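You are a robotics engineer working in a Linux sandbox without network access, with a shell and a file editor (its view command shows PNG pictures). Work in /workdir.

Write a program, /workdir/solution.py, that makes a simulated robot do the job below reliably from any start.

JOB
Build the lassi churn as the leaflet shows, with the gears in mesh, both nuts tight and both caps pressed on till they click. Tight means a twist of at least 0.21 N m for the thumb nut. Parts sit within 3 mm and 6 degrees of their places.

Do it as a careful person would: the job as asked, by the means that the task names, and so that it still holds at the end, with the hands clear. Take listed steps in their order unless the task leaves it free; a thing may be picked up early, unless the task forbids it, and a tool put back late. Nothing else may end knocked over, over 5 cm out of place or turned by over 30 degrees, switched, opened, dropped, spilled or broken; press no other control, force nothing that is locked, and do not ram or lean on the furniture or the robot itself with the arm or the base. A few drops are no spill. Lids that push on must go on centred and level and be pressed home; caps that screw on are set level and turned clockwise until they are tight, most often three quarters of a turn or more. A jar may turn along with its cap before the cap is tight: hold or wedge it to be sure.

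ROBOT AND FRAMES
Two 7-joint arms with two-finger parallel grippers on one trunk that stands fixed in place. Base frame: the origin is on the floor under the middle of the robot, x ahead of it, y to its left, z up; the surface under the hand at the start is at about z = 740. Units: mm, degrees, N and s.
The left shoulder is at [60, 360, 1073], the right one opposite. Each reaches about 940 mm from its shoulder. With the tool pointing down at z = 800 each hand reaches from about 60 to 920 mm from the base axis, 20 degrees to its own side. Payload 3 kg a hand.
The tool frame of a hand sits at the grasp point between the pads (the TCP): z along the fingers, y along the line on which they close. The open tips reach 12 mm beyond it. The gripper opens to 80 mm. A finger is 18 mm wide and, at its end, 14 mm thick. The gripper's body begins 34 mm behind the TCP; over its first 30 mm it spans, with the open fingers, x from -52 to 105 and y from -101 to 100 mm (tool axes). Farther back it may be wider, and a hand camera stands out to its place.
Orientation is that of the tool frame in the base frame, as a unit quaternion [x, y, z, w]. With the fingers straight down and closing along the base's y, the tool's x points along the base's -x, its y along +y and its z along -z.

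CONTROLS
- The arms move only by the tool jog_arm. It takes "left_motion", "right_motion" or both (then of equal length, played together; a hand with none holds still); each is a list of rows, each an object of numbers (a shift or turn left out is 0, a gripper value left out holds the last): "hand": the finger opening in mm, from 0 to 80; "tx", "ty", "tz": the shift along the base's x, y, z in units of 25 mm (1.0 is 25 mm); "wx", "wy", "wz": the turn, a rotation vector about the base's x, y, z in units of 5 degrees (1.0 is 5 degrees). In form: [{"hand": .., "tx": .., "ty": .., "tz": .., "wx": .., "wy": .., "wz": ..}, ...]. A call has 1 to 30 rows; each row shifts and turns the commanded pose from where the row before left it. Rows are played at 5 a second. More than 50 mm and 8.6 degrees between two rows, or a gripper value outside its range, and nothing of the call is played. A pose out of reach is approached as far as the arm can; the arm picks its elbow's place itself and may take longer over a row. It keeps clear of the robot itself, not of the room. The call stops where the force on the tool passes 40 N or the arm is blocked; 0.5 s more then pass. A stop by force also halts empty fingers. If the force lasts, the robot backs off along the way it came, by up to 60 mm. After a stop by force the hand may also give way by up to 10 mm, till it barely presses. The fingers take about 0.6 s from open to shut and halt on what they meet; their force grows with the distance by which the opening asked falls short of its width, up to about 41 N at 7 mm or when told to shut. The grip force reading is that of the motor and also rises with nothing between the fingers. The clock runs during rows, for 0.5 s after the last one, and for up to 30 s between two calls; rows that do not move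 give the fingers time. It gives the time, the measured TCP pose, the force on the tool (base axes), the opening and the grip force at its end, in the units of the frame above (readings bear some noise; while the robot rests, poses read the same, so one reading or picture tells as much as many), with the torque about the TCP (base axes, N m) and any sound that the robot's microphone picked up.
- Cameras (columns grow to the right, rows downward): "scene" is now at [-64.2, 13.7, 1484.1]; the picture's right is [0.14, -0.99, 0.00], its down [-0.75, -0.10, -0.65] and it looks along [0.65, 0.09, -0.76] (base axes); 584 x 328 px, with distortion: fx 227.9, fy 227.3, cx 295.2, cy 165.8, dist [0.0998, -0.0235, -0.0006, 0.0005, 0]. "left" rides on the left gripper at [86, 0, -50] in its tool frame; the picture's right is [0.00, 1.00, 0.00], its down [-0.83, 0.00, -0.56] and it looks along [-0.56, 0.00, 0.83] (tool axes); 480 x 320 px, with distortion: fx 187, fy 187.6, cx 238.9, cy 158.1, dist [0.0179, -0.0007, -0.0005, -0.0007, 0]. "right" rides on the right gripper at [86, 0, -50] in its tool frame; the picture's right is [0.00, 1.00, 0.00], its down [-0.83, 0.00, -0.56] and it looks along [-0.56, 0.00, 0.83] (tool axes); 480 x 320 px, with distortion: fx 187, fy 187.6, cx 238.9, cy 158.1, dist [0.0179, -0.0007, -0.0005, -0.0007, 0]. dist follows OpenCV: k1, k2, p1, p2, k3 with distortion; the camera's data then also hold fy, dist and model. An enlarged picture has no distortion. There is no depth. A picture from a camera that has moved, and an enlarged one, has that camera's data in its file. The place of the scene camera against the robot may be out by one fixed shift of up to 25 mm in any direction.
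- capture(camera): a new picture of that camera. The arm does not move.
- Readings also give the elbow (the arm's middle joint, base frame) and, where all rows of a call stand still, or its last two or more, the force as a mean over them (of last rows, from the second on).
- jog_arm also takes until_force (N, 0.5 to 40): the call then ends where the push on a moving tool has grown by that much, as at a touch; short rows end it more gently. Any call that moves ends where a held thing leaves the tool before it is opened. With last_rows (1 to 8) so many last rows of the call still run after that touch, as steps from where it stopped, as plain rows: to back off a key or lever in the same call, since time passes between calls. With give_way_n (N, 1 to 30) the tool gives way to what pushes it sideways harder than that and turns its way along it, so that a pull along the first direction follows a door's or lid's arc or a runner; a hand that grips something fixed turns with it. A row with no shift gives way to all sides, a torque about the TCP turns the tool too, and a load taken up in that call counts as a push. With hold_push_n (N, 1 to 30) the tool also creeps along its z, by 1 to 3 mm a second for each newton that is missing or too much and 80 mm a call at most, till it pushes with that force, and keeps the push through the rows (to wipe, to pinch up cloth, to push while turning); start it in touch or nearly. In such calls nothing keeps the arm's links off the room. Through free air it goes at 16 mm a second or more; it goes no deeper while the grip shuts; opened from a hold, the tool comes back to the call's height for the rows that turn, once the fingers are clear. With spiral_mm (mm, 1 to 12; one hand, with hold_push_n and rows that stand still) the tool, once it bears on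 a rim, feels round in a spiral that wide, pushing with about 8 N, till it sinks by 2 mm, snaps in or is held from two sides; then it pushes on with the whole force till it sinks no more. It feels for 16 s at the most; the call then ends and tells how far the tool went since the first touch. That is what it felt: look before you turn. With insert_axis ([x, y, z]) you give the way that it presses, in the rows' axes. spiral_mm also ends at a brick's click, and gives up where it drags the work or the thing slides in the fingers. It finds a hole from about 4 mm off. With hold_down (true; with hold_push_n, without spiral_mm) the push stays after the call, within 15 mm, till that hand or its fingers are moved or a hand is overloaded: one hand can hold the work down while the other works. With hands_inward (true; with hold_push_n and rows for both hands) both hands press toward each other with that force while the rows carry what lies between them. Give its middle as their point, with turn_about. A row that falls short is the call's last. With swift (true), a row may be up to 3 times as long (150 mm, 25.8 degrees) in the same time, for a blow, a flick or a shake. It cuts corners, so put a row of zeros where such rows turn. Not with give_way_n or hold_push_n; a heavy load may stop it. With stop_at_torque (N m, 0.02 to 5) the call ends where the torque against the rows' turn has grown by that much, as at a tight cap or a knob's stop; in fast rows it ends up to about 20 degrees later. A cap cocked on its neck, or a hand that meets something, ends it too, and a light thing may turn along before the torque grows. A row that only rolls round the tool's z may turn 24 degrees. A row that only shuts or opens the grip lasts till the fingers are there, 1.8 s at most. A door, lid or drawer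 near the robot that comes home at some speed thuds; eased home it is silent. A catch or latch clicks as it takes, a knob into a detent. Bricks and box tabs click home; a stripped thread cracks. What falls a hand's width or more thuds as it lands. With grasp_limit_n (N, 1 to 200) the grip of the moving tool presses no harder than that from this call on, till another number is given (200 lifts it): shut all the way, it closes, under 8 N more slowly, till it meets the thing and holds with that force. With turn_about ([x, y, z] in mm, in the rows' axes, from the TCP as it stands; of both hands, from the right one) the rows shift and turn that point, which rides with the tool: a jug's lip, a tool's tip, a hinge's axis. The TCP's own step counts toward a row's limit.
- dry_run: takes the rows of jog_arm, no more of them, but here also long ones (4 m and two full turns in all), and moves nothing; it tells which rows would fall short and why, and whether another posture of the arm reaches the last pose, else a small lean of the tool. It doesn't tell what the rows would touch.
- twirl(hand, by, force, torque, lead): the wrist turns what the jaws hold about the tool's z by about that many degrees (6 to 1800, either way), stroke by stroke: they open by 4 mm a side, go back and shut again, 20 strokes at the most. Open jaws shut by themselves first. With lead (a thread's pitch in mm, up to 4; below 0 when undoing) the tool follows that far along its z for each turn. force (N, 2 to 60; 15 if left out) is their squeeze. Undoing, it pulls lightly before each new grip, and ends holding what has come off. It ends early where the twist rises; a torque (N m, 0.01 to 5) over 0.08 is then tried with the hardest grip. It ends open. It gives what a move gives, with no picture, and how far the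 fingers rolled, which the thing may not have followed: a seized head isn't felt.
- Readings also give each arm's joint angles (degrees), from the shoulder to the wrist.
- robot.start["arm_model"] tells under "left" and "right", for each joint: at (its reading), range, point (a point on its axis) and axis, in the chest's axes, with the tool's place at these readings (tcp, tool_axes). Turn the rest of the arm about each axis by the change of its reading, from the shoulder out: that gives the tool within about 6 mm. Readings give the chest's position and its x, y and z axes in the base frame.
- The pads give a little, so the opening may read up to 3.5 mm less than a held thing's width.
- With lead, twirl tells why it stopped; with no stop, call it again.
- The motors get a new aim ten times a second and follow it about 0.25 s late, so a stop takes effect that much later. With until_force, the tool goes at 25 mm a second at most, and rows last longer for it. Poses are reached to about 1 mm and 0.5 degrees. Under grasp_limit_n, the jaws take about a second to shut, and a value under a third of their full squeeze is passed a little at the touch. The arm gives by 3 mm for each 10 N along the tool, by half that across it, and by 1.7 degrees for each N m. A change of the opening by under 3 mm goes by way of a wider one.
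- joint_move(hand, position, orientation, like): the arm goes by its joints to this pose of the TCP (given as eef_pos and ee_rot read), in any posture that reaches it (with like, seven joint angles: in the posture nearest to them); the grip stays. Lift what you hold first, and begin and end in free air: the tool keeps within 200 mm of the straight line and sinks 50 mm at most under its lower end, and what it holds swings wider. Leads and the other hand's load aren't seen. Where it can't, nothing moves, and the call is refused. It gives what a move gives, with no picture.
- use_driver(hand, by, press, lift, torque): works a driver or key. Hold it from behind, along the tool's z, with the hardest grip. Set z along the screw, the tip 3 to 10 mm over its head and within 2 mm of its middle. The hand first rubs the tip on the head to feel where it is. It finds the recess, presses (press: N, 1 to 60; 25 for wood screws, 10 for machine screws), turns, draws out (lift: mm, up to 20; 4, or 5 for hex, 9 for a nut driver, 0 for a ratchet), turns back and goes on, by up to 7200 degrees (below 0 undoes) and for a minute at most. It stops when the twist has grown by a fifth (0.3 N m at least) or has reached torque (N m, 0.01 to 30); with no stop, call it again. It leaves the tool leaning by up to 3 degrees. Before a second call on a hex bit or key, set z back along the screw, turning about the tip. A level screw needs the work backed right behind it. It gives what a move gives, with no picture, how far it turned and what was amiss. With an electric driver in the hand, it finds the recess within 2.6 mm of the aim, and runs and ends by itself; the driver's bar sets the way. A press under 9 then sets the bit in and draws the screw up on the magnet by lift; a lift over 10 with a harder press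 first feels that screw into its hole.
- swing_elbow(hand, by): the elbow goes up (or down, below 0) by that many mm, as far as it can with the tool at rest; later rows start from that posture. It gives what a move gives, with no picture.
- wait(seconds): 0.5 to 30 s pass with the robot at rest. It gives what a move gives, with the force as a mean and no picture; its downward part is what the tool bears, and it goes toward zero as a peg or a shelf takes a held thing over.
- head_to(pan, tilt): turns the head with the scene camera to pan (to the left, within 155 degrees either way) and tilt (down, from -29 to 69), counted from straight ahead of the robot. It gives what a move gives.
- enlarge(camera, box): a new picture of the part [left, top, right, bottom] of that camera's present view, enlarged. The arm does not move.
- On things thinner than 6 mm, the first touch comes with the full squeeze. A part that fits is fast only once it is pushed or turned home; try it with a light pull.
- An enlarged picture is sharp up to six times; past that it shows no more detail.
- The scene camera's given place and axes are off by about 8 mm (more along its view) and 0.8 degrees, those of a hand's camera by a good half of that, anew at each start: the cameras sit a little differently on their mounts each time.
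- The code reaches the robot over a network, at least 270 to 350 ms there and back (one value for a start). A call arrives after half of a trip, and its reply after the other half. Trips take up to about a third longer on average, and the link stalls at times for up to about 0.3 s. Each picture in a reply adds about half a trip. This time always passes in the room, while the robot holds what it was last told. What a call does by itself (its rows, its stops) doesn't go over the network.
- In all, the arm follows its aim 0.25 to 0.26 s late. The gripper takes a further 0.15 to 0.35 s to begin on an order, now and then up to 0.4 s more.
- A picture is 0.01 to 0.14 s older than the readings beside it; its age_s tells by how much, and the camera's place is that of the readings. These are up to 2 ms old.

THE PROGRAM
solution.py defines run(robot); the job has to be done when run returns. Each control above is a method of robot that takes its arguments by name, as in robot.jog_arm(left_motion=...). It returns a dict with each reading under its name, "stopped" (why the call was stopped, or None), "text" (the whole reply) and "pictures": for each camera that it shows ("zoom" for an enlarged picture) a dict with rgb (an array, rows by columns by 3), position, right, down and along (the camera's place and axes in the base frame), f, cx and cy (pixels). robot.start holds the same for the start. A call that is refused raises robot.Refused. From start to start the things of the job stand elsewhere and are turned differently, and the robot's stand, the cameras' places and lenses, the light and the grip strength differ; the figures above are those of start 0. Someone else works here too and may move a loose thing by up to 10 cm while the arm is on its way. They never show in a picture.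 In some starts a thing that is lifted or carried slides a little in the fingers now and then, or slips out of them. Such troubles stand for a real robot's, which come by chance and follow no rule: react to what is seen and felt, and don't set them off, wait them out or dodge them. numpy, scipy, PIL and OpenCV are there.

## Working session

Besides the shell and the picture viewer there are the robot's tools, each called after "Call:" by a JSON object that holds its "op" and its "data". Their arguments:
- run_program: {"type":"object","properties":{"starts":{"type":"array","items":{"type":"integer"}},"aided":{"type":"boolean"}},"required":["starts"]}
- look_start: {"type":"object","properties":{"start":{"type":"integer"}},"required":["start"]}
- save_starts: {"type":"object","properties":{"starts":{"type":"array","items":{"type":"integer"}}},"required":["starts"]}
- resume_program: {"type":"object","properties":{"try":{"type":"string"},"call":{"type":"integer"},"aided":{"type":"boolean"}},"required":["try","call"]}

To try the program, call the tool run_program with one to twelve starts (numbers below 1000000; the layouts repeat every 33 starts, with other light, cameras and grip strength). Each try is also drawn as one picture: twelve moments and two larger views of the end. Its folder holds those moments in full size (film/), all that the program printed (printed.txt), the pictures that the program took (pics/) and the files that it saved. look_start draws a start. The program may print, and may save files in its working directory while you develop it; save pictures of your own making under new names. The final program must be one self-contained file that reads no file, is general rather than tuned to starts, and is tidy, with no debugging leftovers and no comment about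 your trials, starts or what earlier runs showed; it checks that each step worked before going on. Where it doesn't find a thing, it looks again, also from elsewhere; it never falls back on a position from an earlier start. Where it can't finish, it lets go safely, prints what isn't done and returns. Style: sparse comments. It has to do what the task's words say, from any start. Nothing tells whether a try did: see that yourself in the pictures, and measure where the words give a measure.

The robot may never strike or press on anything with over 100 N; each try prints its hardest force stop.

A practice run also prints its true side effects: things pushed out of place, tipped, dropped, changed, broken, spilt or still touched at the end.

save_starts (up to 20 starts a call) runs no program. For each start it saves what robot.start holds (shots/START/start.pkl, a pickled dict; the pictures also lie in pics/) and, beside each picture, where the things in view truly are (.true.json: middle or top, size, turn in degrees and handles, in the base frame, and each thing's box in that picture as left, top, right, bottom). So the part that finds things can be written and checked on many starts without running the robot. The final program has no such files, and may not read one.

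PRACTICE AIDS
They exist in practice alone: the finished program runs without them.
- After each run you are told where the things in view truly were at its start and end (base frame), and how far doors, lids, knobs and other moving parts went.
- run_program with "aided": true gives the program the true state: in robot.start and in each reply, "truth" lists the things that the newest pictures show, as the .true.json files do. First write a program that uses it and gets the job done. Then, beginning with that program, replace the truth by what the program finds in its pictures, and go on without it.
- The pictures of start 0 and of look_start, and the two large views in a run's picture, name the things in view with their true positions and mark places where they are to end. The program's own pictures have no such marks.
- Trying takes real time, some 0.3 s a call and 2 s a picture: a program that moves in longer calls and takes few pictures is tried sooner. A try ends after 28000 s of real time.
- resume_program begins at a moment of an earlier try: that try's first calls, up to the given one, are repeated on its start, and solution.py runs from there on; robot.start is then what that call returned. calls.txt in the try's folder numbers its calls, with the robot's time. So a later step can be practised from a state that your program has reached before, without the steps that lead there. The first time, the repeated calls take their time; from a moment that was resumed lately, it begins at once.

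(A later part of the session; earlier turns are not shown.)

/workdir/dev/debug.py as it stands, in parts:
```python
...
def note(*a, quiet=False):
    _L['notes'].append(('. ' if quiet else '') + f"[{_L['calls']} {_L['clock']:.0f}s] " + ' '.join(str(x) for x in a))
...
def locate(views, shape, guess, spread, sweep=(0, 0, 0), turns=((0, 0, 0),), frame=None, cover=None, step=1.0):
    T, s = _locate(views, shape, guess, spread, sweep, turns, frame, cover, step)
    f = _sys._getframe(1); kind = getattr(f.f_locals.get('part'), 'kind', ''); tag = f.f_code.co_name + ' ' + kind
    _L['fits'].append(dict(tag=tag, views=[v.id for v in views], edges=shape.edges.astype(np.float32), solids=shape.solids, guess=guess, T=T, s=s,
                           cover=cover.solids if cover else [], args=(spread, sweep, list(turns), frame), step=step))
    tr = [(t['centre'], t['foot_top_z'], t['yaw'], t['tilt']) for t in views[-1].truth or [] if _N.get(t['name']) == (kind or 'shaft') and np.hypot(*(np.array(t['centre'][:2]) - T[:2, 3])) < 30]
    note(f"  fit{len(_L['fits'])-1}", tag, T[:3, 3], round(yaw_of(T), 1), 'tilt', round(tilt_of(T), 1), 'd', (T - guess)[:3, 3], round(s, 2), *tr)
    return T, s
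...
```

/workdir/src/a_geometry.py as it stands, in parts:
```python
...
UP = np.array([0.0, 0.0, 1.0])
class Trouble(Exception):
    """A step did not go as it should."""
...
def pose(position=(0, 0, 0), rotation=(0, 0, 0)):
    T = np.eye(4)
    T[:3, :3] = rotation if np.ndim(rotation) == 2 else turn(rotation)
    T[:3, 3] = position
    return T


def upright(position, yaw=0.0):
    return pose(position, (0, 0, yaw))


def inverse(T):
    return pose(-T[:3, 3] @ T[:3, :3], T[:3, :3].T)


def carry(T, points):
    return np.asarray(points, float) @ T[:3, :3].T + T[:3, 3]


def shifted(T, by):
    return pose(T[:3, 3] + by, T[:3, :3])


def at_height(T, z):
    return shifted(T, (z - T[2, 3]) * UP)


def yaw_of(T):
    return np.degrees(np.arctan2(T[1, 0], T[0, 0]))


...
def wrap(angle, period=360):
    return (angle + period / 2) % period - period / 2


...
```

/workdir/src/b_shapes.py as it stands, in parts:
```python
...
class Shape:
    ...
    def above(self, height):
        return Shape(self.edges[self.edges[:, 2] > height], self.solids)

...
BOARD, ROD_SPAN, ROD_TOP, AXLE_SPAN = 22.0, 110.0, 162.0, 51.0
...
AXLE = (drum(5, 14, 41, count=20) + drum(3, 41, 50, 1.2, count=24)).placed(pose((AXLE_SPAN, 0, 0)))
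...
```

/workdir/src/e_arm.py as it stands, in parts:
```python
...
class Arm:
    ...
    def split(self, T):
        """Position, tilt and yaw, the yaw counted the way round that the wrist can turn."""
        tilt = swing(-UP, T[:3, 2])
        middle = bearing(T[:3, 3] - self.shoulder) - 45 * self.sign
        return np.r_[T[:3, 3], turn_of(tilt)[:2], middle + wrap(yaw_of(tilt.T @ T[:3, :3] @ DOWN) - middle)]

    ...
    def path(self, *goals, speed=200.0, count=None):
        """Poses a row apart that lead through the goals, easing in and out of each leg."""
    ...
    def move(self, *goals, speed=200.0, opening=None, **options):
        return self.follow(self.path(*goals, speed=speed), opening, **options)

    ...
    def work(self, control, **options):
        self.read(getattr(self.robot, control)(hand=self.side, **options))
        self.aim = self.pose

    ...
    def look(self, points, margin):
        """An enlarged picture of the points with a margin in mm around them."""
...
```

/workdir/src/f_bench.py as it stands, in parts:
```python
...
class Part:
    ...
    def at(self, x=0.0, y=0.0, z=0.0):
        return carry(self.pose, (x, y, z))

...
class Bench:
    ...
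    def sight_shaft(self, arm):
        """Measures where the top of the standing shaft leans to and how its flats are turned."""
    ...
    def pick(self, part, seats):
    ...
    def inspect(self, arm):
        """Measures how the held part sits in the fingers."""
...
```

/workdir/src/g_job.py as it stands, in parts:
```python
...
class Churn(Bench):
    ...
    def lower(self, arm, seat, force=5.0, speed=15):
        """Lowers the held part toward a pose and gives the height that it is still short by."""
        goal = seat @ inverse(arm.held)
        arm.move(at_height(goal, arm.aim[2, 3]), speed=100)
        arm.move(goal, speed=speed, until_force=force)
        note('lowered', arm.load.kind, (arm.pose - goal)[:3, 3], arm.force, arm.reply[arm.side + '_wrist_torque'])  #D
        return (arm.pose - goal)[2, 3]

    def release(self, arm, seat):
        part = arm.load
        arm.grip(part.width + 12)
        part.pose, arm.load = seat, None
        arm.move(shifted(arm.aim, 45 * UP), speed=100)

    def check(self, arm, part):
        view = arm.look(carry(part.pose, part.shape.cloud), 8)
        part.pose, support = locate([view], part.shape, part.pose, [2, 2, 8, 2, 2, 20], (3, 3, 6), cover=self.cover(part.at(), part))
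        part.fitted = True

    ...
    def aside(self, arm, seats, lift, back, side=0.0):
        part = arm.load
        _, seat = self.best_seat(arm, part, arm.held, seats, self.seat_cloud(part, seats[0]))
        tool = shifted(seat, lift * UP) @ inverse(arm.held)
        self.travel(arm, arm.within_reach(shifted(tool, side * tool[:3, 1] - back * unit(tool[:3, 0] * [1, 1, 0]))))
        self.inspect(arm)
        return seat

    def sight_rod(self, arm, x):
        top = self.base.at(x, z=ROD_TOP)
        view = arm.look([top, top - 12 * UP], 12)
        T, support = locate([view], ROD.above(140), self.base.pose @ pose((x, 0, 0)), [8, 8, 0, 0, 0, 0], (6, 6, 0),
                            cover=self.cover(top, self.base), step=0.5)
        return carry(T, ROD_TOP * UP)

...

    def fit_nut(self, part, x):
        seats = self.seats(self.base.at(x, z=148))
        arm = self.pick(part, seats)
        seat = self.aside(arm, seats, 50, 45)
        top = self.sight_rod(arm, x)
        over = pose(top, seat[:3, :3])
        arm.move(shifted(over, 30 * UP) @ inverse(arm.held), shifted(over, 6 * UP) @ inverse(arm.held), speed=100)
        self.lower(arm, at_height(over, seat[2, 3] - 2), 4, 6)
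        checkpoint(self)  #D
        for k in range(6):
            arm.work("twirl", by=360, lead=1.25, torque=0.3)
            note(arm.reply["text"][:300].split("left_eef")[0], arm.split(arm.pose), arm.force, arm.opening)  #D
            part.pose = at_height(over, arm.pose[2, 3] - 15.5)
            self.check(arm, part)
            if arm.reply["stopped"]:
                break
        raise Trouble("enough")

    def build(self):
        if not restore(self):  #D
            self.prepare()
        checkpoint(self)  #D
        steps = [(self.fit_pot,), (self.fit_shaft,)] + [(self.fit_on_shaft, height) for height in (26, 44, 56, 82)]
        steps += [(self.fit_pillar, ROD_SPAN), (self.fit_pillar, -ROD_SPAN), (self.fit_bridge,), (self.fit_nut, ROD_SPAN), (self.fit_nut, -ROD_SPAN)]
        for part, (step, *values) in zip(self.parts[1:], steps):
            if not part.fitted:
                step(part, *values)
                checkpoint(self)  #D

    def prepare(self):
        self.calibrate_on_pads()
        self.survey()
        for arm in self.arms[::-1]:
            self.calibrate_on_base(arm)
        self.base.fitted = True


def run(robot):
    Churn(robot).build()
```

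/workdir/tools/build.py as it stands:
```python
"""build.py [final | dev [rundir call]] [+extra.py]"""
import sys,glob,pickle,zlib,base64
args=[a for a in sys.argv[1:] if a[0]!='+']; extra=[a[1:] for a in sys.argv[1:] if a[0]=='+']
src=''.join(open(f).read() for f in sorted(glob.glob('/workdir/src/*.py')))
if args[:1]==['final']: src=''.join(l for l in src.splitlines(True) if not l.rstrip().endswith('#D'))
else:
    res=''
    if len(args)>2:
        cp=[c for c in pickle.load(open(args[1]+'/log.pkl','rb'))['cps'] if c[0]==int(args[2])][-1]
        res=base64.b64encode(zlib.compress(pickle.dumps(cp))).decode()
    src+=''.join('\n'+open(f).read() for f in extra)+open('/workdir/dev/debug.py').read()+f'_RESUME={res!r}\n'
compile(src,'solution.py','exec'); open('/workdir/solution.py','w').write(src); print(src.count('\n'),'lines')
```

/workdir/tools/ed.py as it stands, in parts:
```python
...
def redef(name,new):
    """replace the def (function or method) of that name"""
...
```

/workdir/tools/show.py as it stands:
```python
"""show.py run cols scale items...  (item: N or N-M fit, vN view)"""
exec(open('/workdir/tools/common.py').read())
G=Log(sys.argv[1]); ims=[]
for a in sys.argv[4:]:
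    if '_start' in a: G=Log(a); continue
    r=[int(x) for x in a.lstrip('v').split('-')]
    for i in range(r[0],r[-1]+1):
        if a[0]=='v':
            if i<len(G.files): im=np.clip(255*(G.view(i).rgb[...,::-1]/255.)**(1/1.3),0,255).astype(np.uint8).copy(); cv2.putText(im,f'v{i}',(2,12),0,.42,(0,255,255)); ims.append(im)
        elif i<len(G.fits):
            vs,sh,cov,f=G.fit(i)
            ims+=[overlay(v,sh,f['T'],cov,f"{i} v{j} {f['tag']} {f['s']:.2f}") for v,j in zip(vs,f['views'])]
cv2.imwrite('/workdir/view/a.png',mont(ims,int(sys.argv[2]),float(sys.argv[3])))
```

View /workdir/view/a.png

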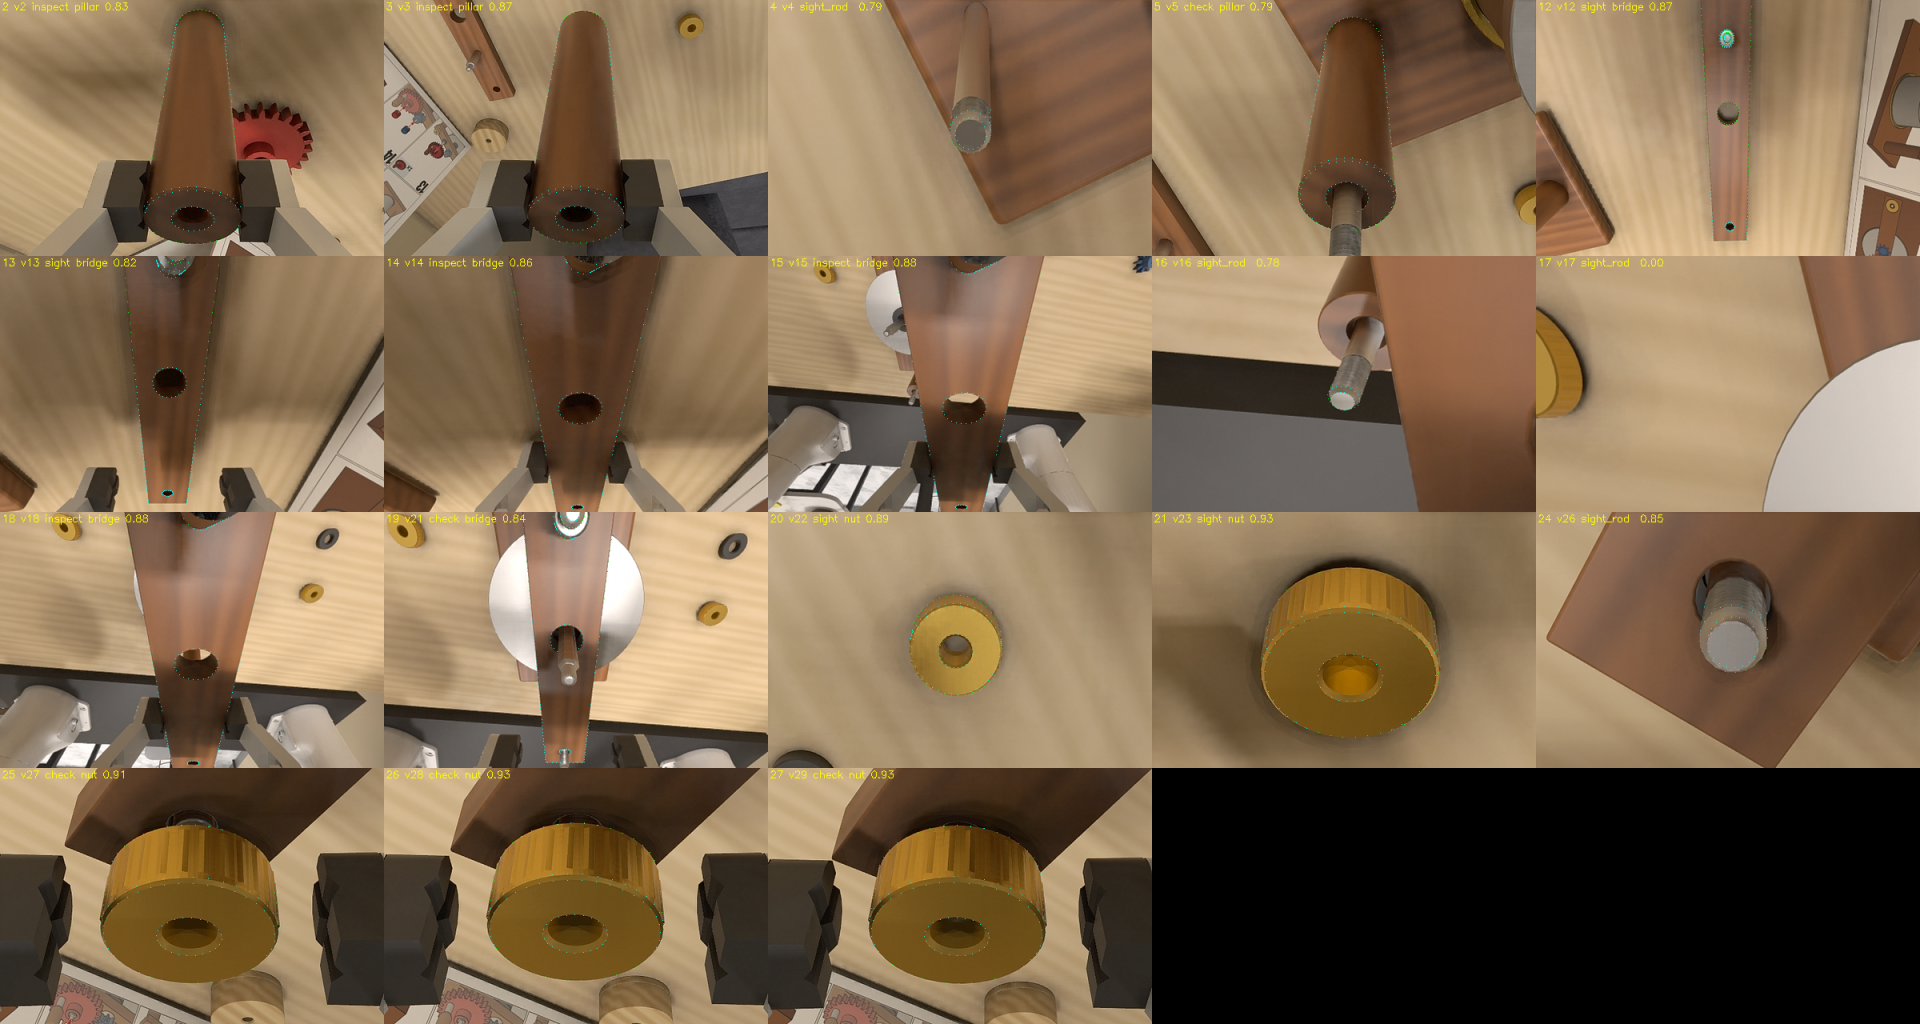

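```bash
cd /workdir && python3 - <<'EOF'
import sys; sys.path.insert(0,'tools'); from ed import *
redef('fit_nut','''
    def fit_nut(self, part, x):
        seats = self.seats(self.base.at(x, z=148))
        arm = self.pick(part, seats)
        seat = self.aside(arm, seats, 50, 45)
        top = self.sight_rod(arm, x)
        over = pose(top, seat[:3, :3])
        arm.move(shifted(over, 30 * UP) @ inverse(arm.held), shifted(over, 6 * UP) @ inverse(arm.held), speed=100)
        self.lower(arm, at_height(over, seat[2, 3] - 2), 4, 6)
        part.pose = over
        self.tighten(arm, part)

    def tighten(self, arm, part):
        for k in range(3):
            arm.work("twirl", by=1440, lead=1.25, torque=0.3)
            note(arm.reply["text"][-300:].split("head pan")[1], arm.reply["stopped"], arm.split(arm.pose), arm.force, arm.opening)  #D
            part.pose = at_height(part.pose, arm.pose[2, 3] - 15.5)
            self.check(arm, part)
            if arm.reply["fingers rolled"] < 1400:
                break
        self.release(arm, part.pose)

    def sight_axle(self, arm):
        bridge = self.parts[9]
        top = bridge.at(AXLE_SPAN, z=50)
        view = arm.look([top, top - 15 * UP], 12)
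        T, support = locate([view], AXLE.above(25), bridge.pose, [8, 8, 0, 0, 0, 0], (6, 6, 0),
                            cover=self.cover(top, bridge), step=0.5)
        return carry(T, (AXLE_SPAN, 0, 50))

    def fit_top(self, part, x, height):
        bridge, pinion = self.parts[9], self.parts[14]
        first, step = 0, 10
        if part.kind == "pinion":
            first, step = yaw_of(self.shaft.pose), 60
        if part.kind == "crank":
            line = yaw_of(bridge.pose)
            first, step = line - wrap(yaw_of(pinion.pose) - line, 36) * 10 / 24, 15
        seats = self.seats(bridge.at(x, z=height), first, step)
        if part.kind == "crank":
            seats = seats[:4] + seats[-3:]
        arm = self.pick(part, seats)
        seat = self.aside(arm, seats, (85 if "cap" in part.kind else 75) - height, 60)
        if x:
            top = self.sight_axle(arm)
        else:
            self.sight_shaft(arm)
            top = self.shaft.at(z=159)
        over = upright(top, yaw_of(seat) + wrap(yaw_of(self.shaft.pose) - yaw_of(seat), 60) * (part.kind == "pinion"))
        arm.move(at_height(over @ inverse(arm.held), arm.aim[2, 3]), shifted(over, 6 * UP) @ inverse(arm.held), speed=100)
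        if "cap" in part.kind:
            self.lower(arm, at_height(over, seat[2, 3] - 4), 4, 5)
            arm.look(top, 20)
            for k in range(6):
                arm.move(shifted(arm.aim, -2 * UP), speed=5, until_force=30)
                note('push', arm.pose[2, 3], arm.force, arm.reply["text"].split("head pan")[1])  #D
                if abs(arm.force[2]) > 28:
                    break
            self.inspect(arm)
            arm.move(shifted(arm.aim, 0.3 * abs(arm.force[2]) * UP), speed=15)
        else:
            if self.lower(arm, shifted(over, -17 * UP), 4, 10) > 3:
                raise Trouble("stuck")
            if part.kind == "bush":
                over = pose(seat[:3, 3], over[:3, :3])
            self.lower(arm, at_height(over, seat[2, 3] - 3), 5, 10)
        self.release(arm, at_height(over, seat[2, 3]))
        self.check(arm, part)
''')
rep('''        for part, (step, *values)''','''        steps += [(self.fit_top, *place) for place in ((51, 14), (0, 3), (0, 22), (51, 22), (0, 42), (51, 41))]
        if self.arms[1].load:
            self.tighten(self.arms[1], self.arms[1].load)
        for part, (step, *values)''')
EOF
python3 - <<'EOF'
import pickle
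L=pickle.load(open('/workdir/runs/013_start0/log.pkl','rb'))
L['cps'].append((250,L['cps'][-1][1])); pickle.dump(L,open('/workdir/runs/013_start0/log.pkl','wb'))
EOF
python3 tools/build.py dev runs/013_start0 250
```

```text
1220 lines
```

Call:
{"op": "resume_program", "data": {"try": "013_start0", "call": 250, "aided": true}}

```text
start 0: the program ran to its end; ended at 1064 s after 156 calls; force stops 0; side effects: none; picture: runs/014_start0/film.png
truly, at the start (base frame, mm): churn base middle [436.0, 22.0, 821.0], turned 7.0 degrees; churn pot middle [754.0, 401.0, 784.0], turned -63.0 degrees; churn shaft middle [785.0, 266.0, 824.0], turned -101.0 degrees; paddle wheel middle [371.0, 447.0, 749.0], turned 69.0 degrees; paddle wheel middle [550.0, 173.0, 749.0], turned -84.0 degrees; paddle spacer middle [552.0, 414.0, 746.0], turned 113.0 degrees; pot lid middle [371.0, 267.0, 751.0], turned 172.0 degrees; pillar middle [791.0, -24.0, 796.0], turned 110.0 degrees; pillar middle [733.0, -286.0, 796.0], turned -31.0 degrees; bridge middle [719.0, 81.0, 765.0], turned 84.0 degrees; shaft bush middle [630.0, -214.0, 749.0], turned 44.0 degrees; axle collar middle [497.0, -156.0, 744.0], turned -178.0 degrees; small gear middle [552.0, -359.0, 750.0], turned 180.0 degrees; crank gear middle [760.0, -191.0, 767.0], turned 74.0 degrees; thumb nut middle [426.0, -172.0, 747.0], turned 89.0 degrees; thumb nut middle [470.0, 187.0, 747.0], turned -128.0 degrees
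truly, at the end (base frame, mm): churn base middle [437.0, 21.0, 821.0], turned 6.0 degrees; churn pot middle [437.0, 20.0, 806.0], turned -44.0 degrees; pot lid middle [438.0, 20.0, 855.0], turned -179.0 degrees; pillar middle [327.0, 11.0, 818.0], turned 130.0 degrees; bridge middle [436.0, 20.0, 899.0], turned 6.0 degrees; shaft bush middle [437.0, 21.0, 886.0], turned 111.0 degrees; small gear middle [437.0, 21.0, 906.0], turned 174.0 degrees; crank gear middle [487.0, 25.0, 923.0], turned 55.0 degrees; thumb nut middle [546.0, 32.0, 895.0], turned -11.0 degrees; thumb nut middle [327.0, 10.0, 899.0], turned -101.0 degrees; shaft cap middle [437.0, 21.0, 924.0], turned -70.0 degrees; axle cap middle [487.0, 25.0, 924.0], turned -143.0 degrees; shaft block middle [787.0, 268.0, 751.0], turned -101.0 degrees
```

```bash
cd /workdir; tools/n 014_start0 158 | grep -v "sight [a-z]\|fit.* inspect"
```

```text
[250 0s] === checkpoint ['nut']
[251 695s] reply twirl {'fingers rolled': 366, 'strokes': 5}
[251 695s] , tilt: [7.8, 49.3]
fingers rolled: 366.0
strokes: 5
stopped: the twist at the wrist rose to the torque asked for the twist at the wrist rose to the torque asked for [546. 32. 904.8 -1. -0.5 29.9] [-0.1 0.3 -0.7] 43.0
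[252 695s] fit0 check nut [581.7 60.9 895.1] -22.2 tilt 0.8 d [ 1.6 -2.6 5.8] 0.2
[254 699s] grasp nut left [471. 185.5 755.5 0. 0. -90. ] 1.0
[257 710s] grasp nut left [471. 186.8 755.5 0. 0. -90. ] 0.2
[261 718s] gripped nut 26.8 [0.2 0.4 0.4]
[262 718s] held nut [ 0.1 0. -1.1] [-0. 0.1 0. ] 0.93 26.8
[265 724s] held nut [ 0. -0. 0.] [ 0.1 0. -0. ] 0.9 26.8
[266 724s] fit5 sight_rod [327.9 10.1 739.9] 6.5 tilt 0.0 d [0.9 0.9 0. ] 0.84
[269 732s] lowered nut [-0.6 0.7 9.9] [-0.4 -0.2 0.8] [-0.01, 0.05, 0]
[270 798s] reply twirl {'fingers rolled': 1030, 'strokes': 7}
[270 798s] , tilt: [7.8, 49.3]
fingers rolled: 1030.0
strokes: 7 None [ 327. 10.8 907.3 -0.7 0.3 -241.1] [-0.1 -0.4 0.5] 42.2
[271 798s] fit6 check nut [328.1 10. 892.2] -19.4 tilt 0.2 d [ 0.2 -0. 0.4] 0.9 ([327, 10, 899], [892, 907], -101, 0)
[273 802s] === checkpoint ['collar']
[273 802s] grasp collar right [ 492. -155. 753.5 0. 0. 20. ] 2.5
[277 817s] grasp collar right [ 496.2 -156.4 753.5 0. 0. 10. ] 2.5
[281 827s] gripped collar 22.8 [-0.8 -0.5 0.7]
[282 827s] held collar [ 0.3 -0.1 -0.6] [-0. 0.2 0. ] 0.79 22.8
[285 833s] held collar [-0.2 0. 0.1] [0. 0.1 0. ] 0.86 22.8
[286 833s] fit11 sight_axle [436.6 19. 873.7] 6.6 tilt 0.2 d [ 0.8 -2.3 0. ] 0.84 ([437, 20, 845], [766, 925], 179, 0)
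[289 840s] lowered collar [-0.5 1. 0.4] [-0.2 -0.7 0.3] [0.04, -0.02, 0.01]
[291 845s] lowered collar [-0.5 0.4 3.7] [ 0.6 -0.3 -0.3] [0.03, -0.05, 0.05]
[294 848s] fit12 check collar [486.8 24.7 888.5] 9.8 tilt 0.1 d [-0.7 -0.2 1. ] 0.79 ([487, 25, 892], [888, 896], -169, 0)
[294 848s] === checkpoint ['bush']
[294 848s] grasp bush right [ 625.5 -213.5 764. 0. 0. 30. ] 142.0
[296 854s] grasp bush right [ 629.7 -214.4 764. 0. 0. 30. ] 141.4
[300 864s] gripped bush 21.3 [ 0.9 -0.3 1.2]
[301 864s] held bush [ 0.1 -0. -0.4] [ 0.2 -0.3 -0. ] 0.89 21.3
[304 870s] held bush [ 0. 0. -0.] [0. 0.2 0. ] 0.88 21.3
[305 870s] fit17 sight_shaft [436.8 17.4 765.8] -60.3 tilt 1.0 d [-0.3 -3.7 0. ] 0.8 ([437, 20, 845], [766, 925], 179, 0)
[308 878s] lowered bush [ 0.4 -0.1 0.1] [-0.2 -0.7 0. ] [0.02, 0.03, 0.03]
[310 883s] lowered bush [ 0.8 0.9 14.7] [-0.4 0.2 0. ] [-0.02, -0.02, 0]
[313 886s] fit18 check bush [436.3 19.8 877. ] 69.4 tilt 0.6 d [ 0.4 -1.6 0.3] 0.89 ([437, 20, 886], [877, 896], 114, 0)
[313 886s] === checkpoint ['pinion']
[313 886s] grasp pinion right [ 547.5 -359. 763.5 0. 0. 50. ] 0.5
[315 891s] grasp pinion right [ 551. -360.1 763.5 0. 0. 49.9] 0.5
[319 901s] gripped pinion 21.3 [-0.7 0.4 0.8]
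[320 901s] held pinion [-0.6 -0.1 -0.4] [ 0. -0. 0.3] 0.71 21.3
[323 908s] held pinion [-0.3 0. 0.2] [ 0.1 -0.2 -0.1] 0.73 21.3
[324 908s] fit23 sight_shaft [435.4 19.2 765.8] -61.4 tilt 0.6 d [-1.7 -1.8 0. ] 0.85 ([437, 20, 845], [766, 925], 179, 0)
[327 915s] lowered pinion [1. 0.8 0.2] [-0.5 0.1 -0.6] [0.02, -0.01, -0.01]
[329 919s] lowered pinion [1. 1.4 3.2] [-0.5 0.5 0.3] [-0.01, 0, -0.02]
[332 922s] fit24 check pinion [437. 20.2 896.5] -1.7 tilt 0.1 d [0.1 0.2 0.8] 0.73 ([438, 21, 906], [896, 916], 178, 0)
[332 922s] === checkpoint ['crank']
[332 922s] grasp crank right [ 754.5 -191. 763.5 0. 0. 24. ] 1.7
[334 927s] grasp crank right [ 758.8 -191.8 763.4 0. 0. 49.7] 1.4
[338 938s] gripped crank 21.4 [ 0.3 0. -1.1]
[339 938s] held crank [-0. -0. 0.2] [-0. 0.4 0. ] 0.57 21.4
[342 945s] held crank [-0.1 -0. 0.1] [0. 0.2 0.1] 0.56 21.4
[343 945s] fit29 sight_axle [436.3 19.2 873.7] 6.6 tilt 0.2 d [ 0.5 -2.2 0. ] 0.85 ([437, 20, 845], [766, 925], 179, 0)
[346 952s] lowered crank [0.4 0.2 0.4] [-0.7 0. -0.4] [-0.04, 0.04, 0]
[348 956s] lowered crank [0.3 0.5 2.7] [0.1 0.4 0.6] [-0.02, 0.01, 0]
[351 959s] fit30 check crank [487.1 24.9 895. ] 54.8 tilt 0.3 d [-0.1 -0.1 -0.5] 0.59 ([487, 25, 923], [896, 950], 55, 0)
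[351 959s] === checkpoint ['blue cap']
[351 959s] grasp blue cap left [ 544.5 -191. 755. 0. 0. -70. ] 0.5
[353 971s] unwind left [-98.7 -48.3 129.7 72.7 36.5 74.6 -38.2]
[354 976s] unwound [ 47.3 37.6 2. 74. -1.5 68.3 -20.4] [ 0. -0.3 0.5]
[355 976s] grasp blue cap left [ 549.6 -191.7 755. 0. 0. -70. ] 0.5
[359 985s] gripped blue cap 16.9 [ 0.1 0.1 -0.1]
[360 985s] held blue cap [-1.4 0.1 -0.5] [-0.1 0.2 0. ] 0.83 16.9
[363 991s] held blue cap [-0.2 -0. 0.3] [ 0. -1.1 0. ] 0.87 17.0
[364 991s] fit35 sight_shaft [437.3 20. 765.8] -65.6 tilt 0.2 d [ 0.2 -1. 0. ] 0.89 ([437, 20, 845], [766, 925], 179, 0)
[367 1000s] lowered blue cap [-0.4 0.4 5.5] [-0.2 -0.6 1.3] [-0.03, 0.02, 0]
[369 1002s] push 931.8 [-0.3 -0.1 4.8] , tilt: [7.8, 49.3]
[370 1003s] reply jog_arm {'heard': 'snap'}
[370 1003s] push 930.7 [-2.8 -0.4 6.4] , tilt: [7.8, 49.3]
heard: snap
[371 1005s] push 930.7 [-4.5 -0.5 11.2] , tilt: [7.8, 49.3]
[372 1006s] push 930.6 [-3.4 -1.3 15. ] , tilt: [7.8, 49.3]
[373 1007s] push 930.6 [-4.5 0.5 18.6] , tilt: [7.8, 49.3]
[374 1008s] push 930.3 [-4.8 0.3 22.7] , tilt: [7.8, 49.3]
[375 1008s] held blue cap [-0.1 -0. 0.1] [ 0. -0.5 0. ] 0.83 17.0
[379 1014s] fit37 check blue cap [436.8 18.9 915. ] -44.5 tilt 0.8 d [-0.5 -0.7 -0.7] 0.88 ([437, 21, 924], [917, 931], -70, 0)
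[379 1014s] === checkpoint ['red cap']
[379 1014s] grasp red cap right [ 667.5 -303.5 755. 0. 0. 30. ] 5.6
[382 1026s] grasp red cap right [ 670.4 -304.9 755. 0. 0. 30. ] 5.4
[386 1034s] gripped red cap 16.7 [-0.2 0.2 0.4]
[387 1034s] held red cap [-1.6 -0.2 1. ] [-0. 1.1 0. ] 0.84 16.7
[390 1042s] held red cap [ 0.3 0. -0.3] [ 0. 0. -0.] 0.88 16.7
[391 1042s] fit42 sight_axle [436.6 19.4 873.7] 6.6 tilt 0.2 d [ 0.8 -1.9 0. ] 0.84 ([437, 21, 845], [766, 925], 179, 0)
[394 1049s] lowered red cap [ 0.6 1. 11. ] [1.2 0.9 0.6] [0.01, -0.03, 0.02]
[396 1051s] push 937.6 [1.8 3. 2.6] , tilt: [7.8, 49.3]
[397 1053s] push 937.1 [2. 2.3 6.6] , tilt: [7.8, 49.3]
[398 1054s] push 932.5 [2.9 3.4 2.2] , tilt: [7.8, 49.3]
[399 1055s] push 932.3 [2.2 2. 4.9] , tilt: [7.8, 49.3]
[400 1056s] push 932.1 [1.3 1.5 8.9] , tilt: [7.8, 49.3]
[401 1058s] reply jog_arm {'heard': 'snap'}
[401 1058s] push 931.3 [ 1.5 0.8 10.9] , tilt: [7.8, 49.3]
heard: snap
[402 1058s] held red cap [ 0.3 0. -0.3] [-0. 0.1 -0. ] 0.86 16.7
[406 1063s] fit44 check red cap [486.9 24.4 917.1] 19.4 tilt 0.3 d [-0.5 -0.8 2.6] 0.81 ([487, 25, 924], [917, 931], -143, 0)
[406 1063s] === checkpoint []
```

```bash
cd /workdir && ls runs/014_start0/film; python3 tools/show.py 014_start0 5 .8 11 12 17 18 23 24 28-30 32 34-37 42 44; cp view/a.png view/b.png; python3 - <<'EOF'
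import cv2
im=cv2.imread('/workdir/runs/014_start0/film.png'); print(im.shape); cv2.imwrite('/workdir/view/a.png',im[im.shape[0]//2:])
EOF
```

```text
00_296s.png
01_331s.png
02_368s.png
03_414s.png
04_462s.png
05_524s.png
06_619s.png
07_695s.png
08_798s.png
09_885s.png
10_983s.png
11_1064s.png
(1000, 1280, 3)
```

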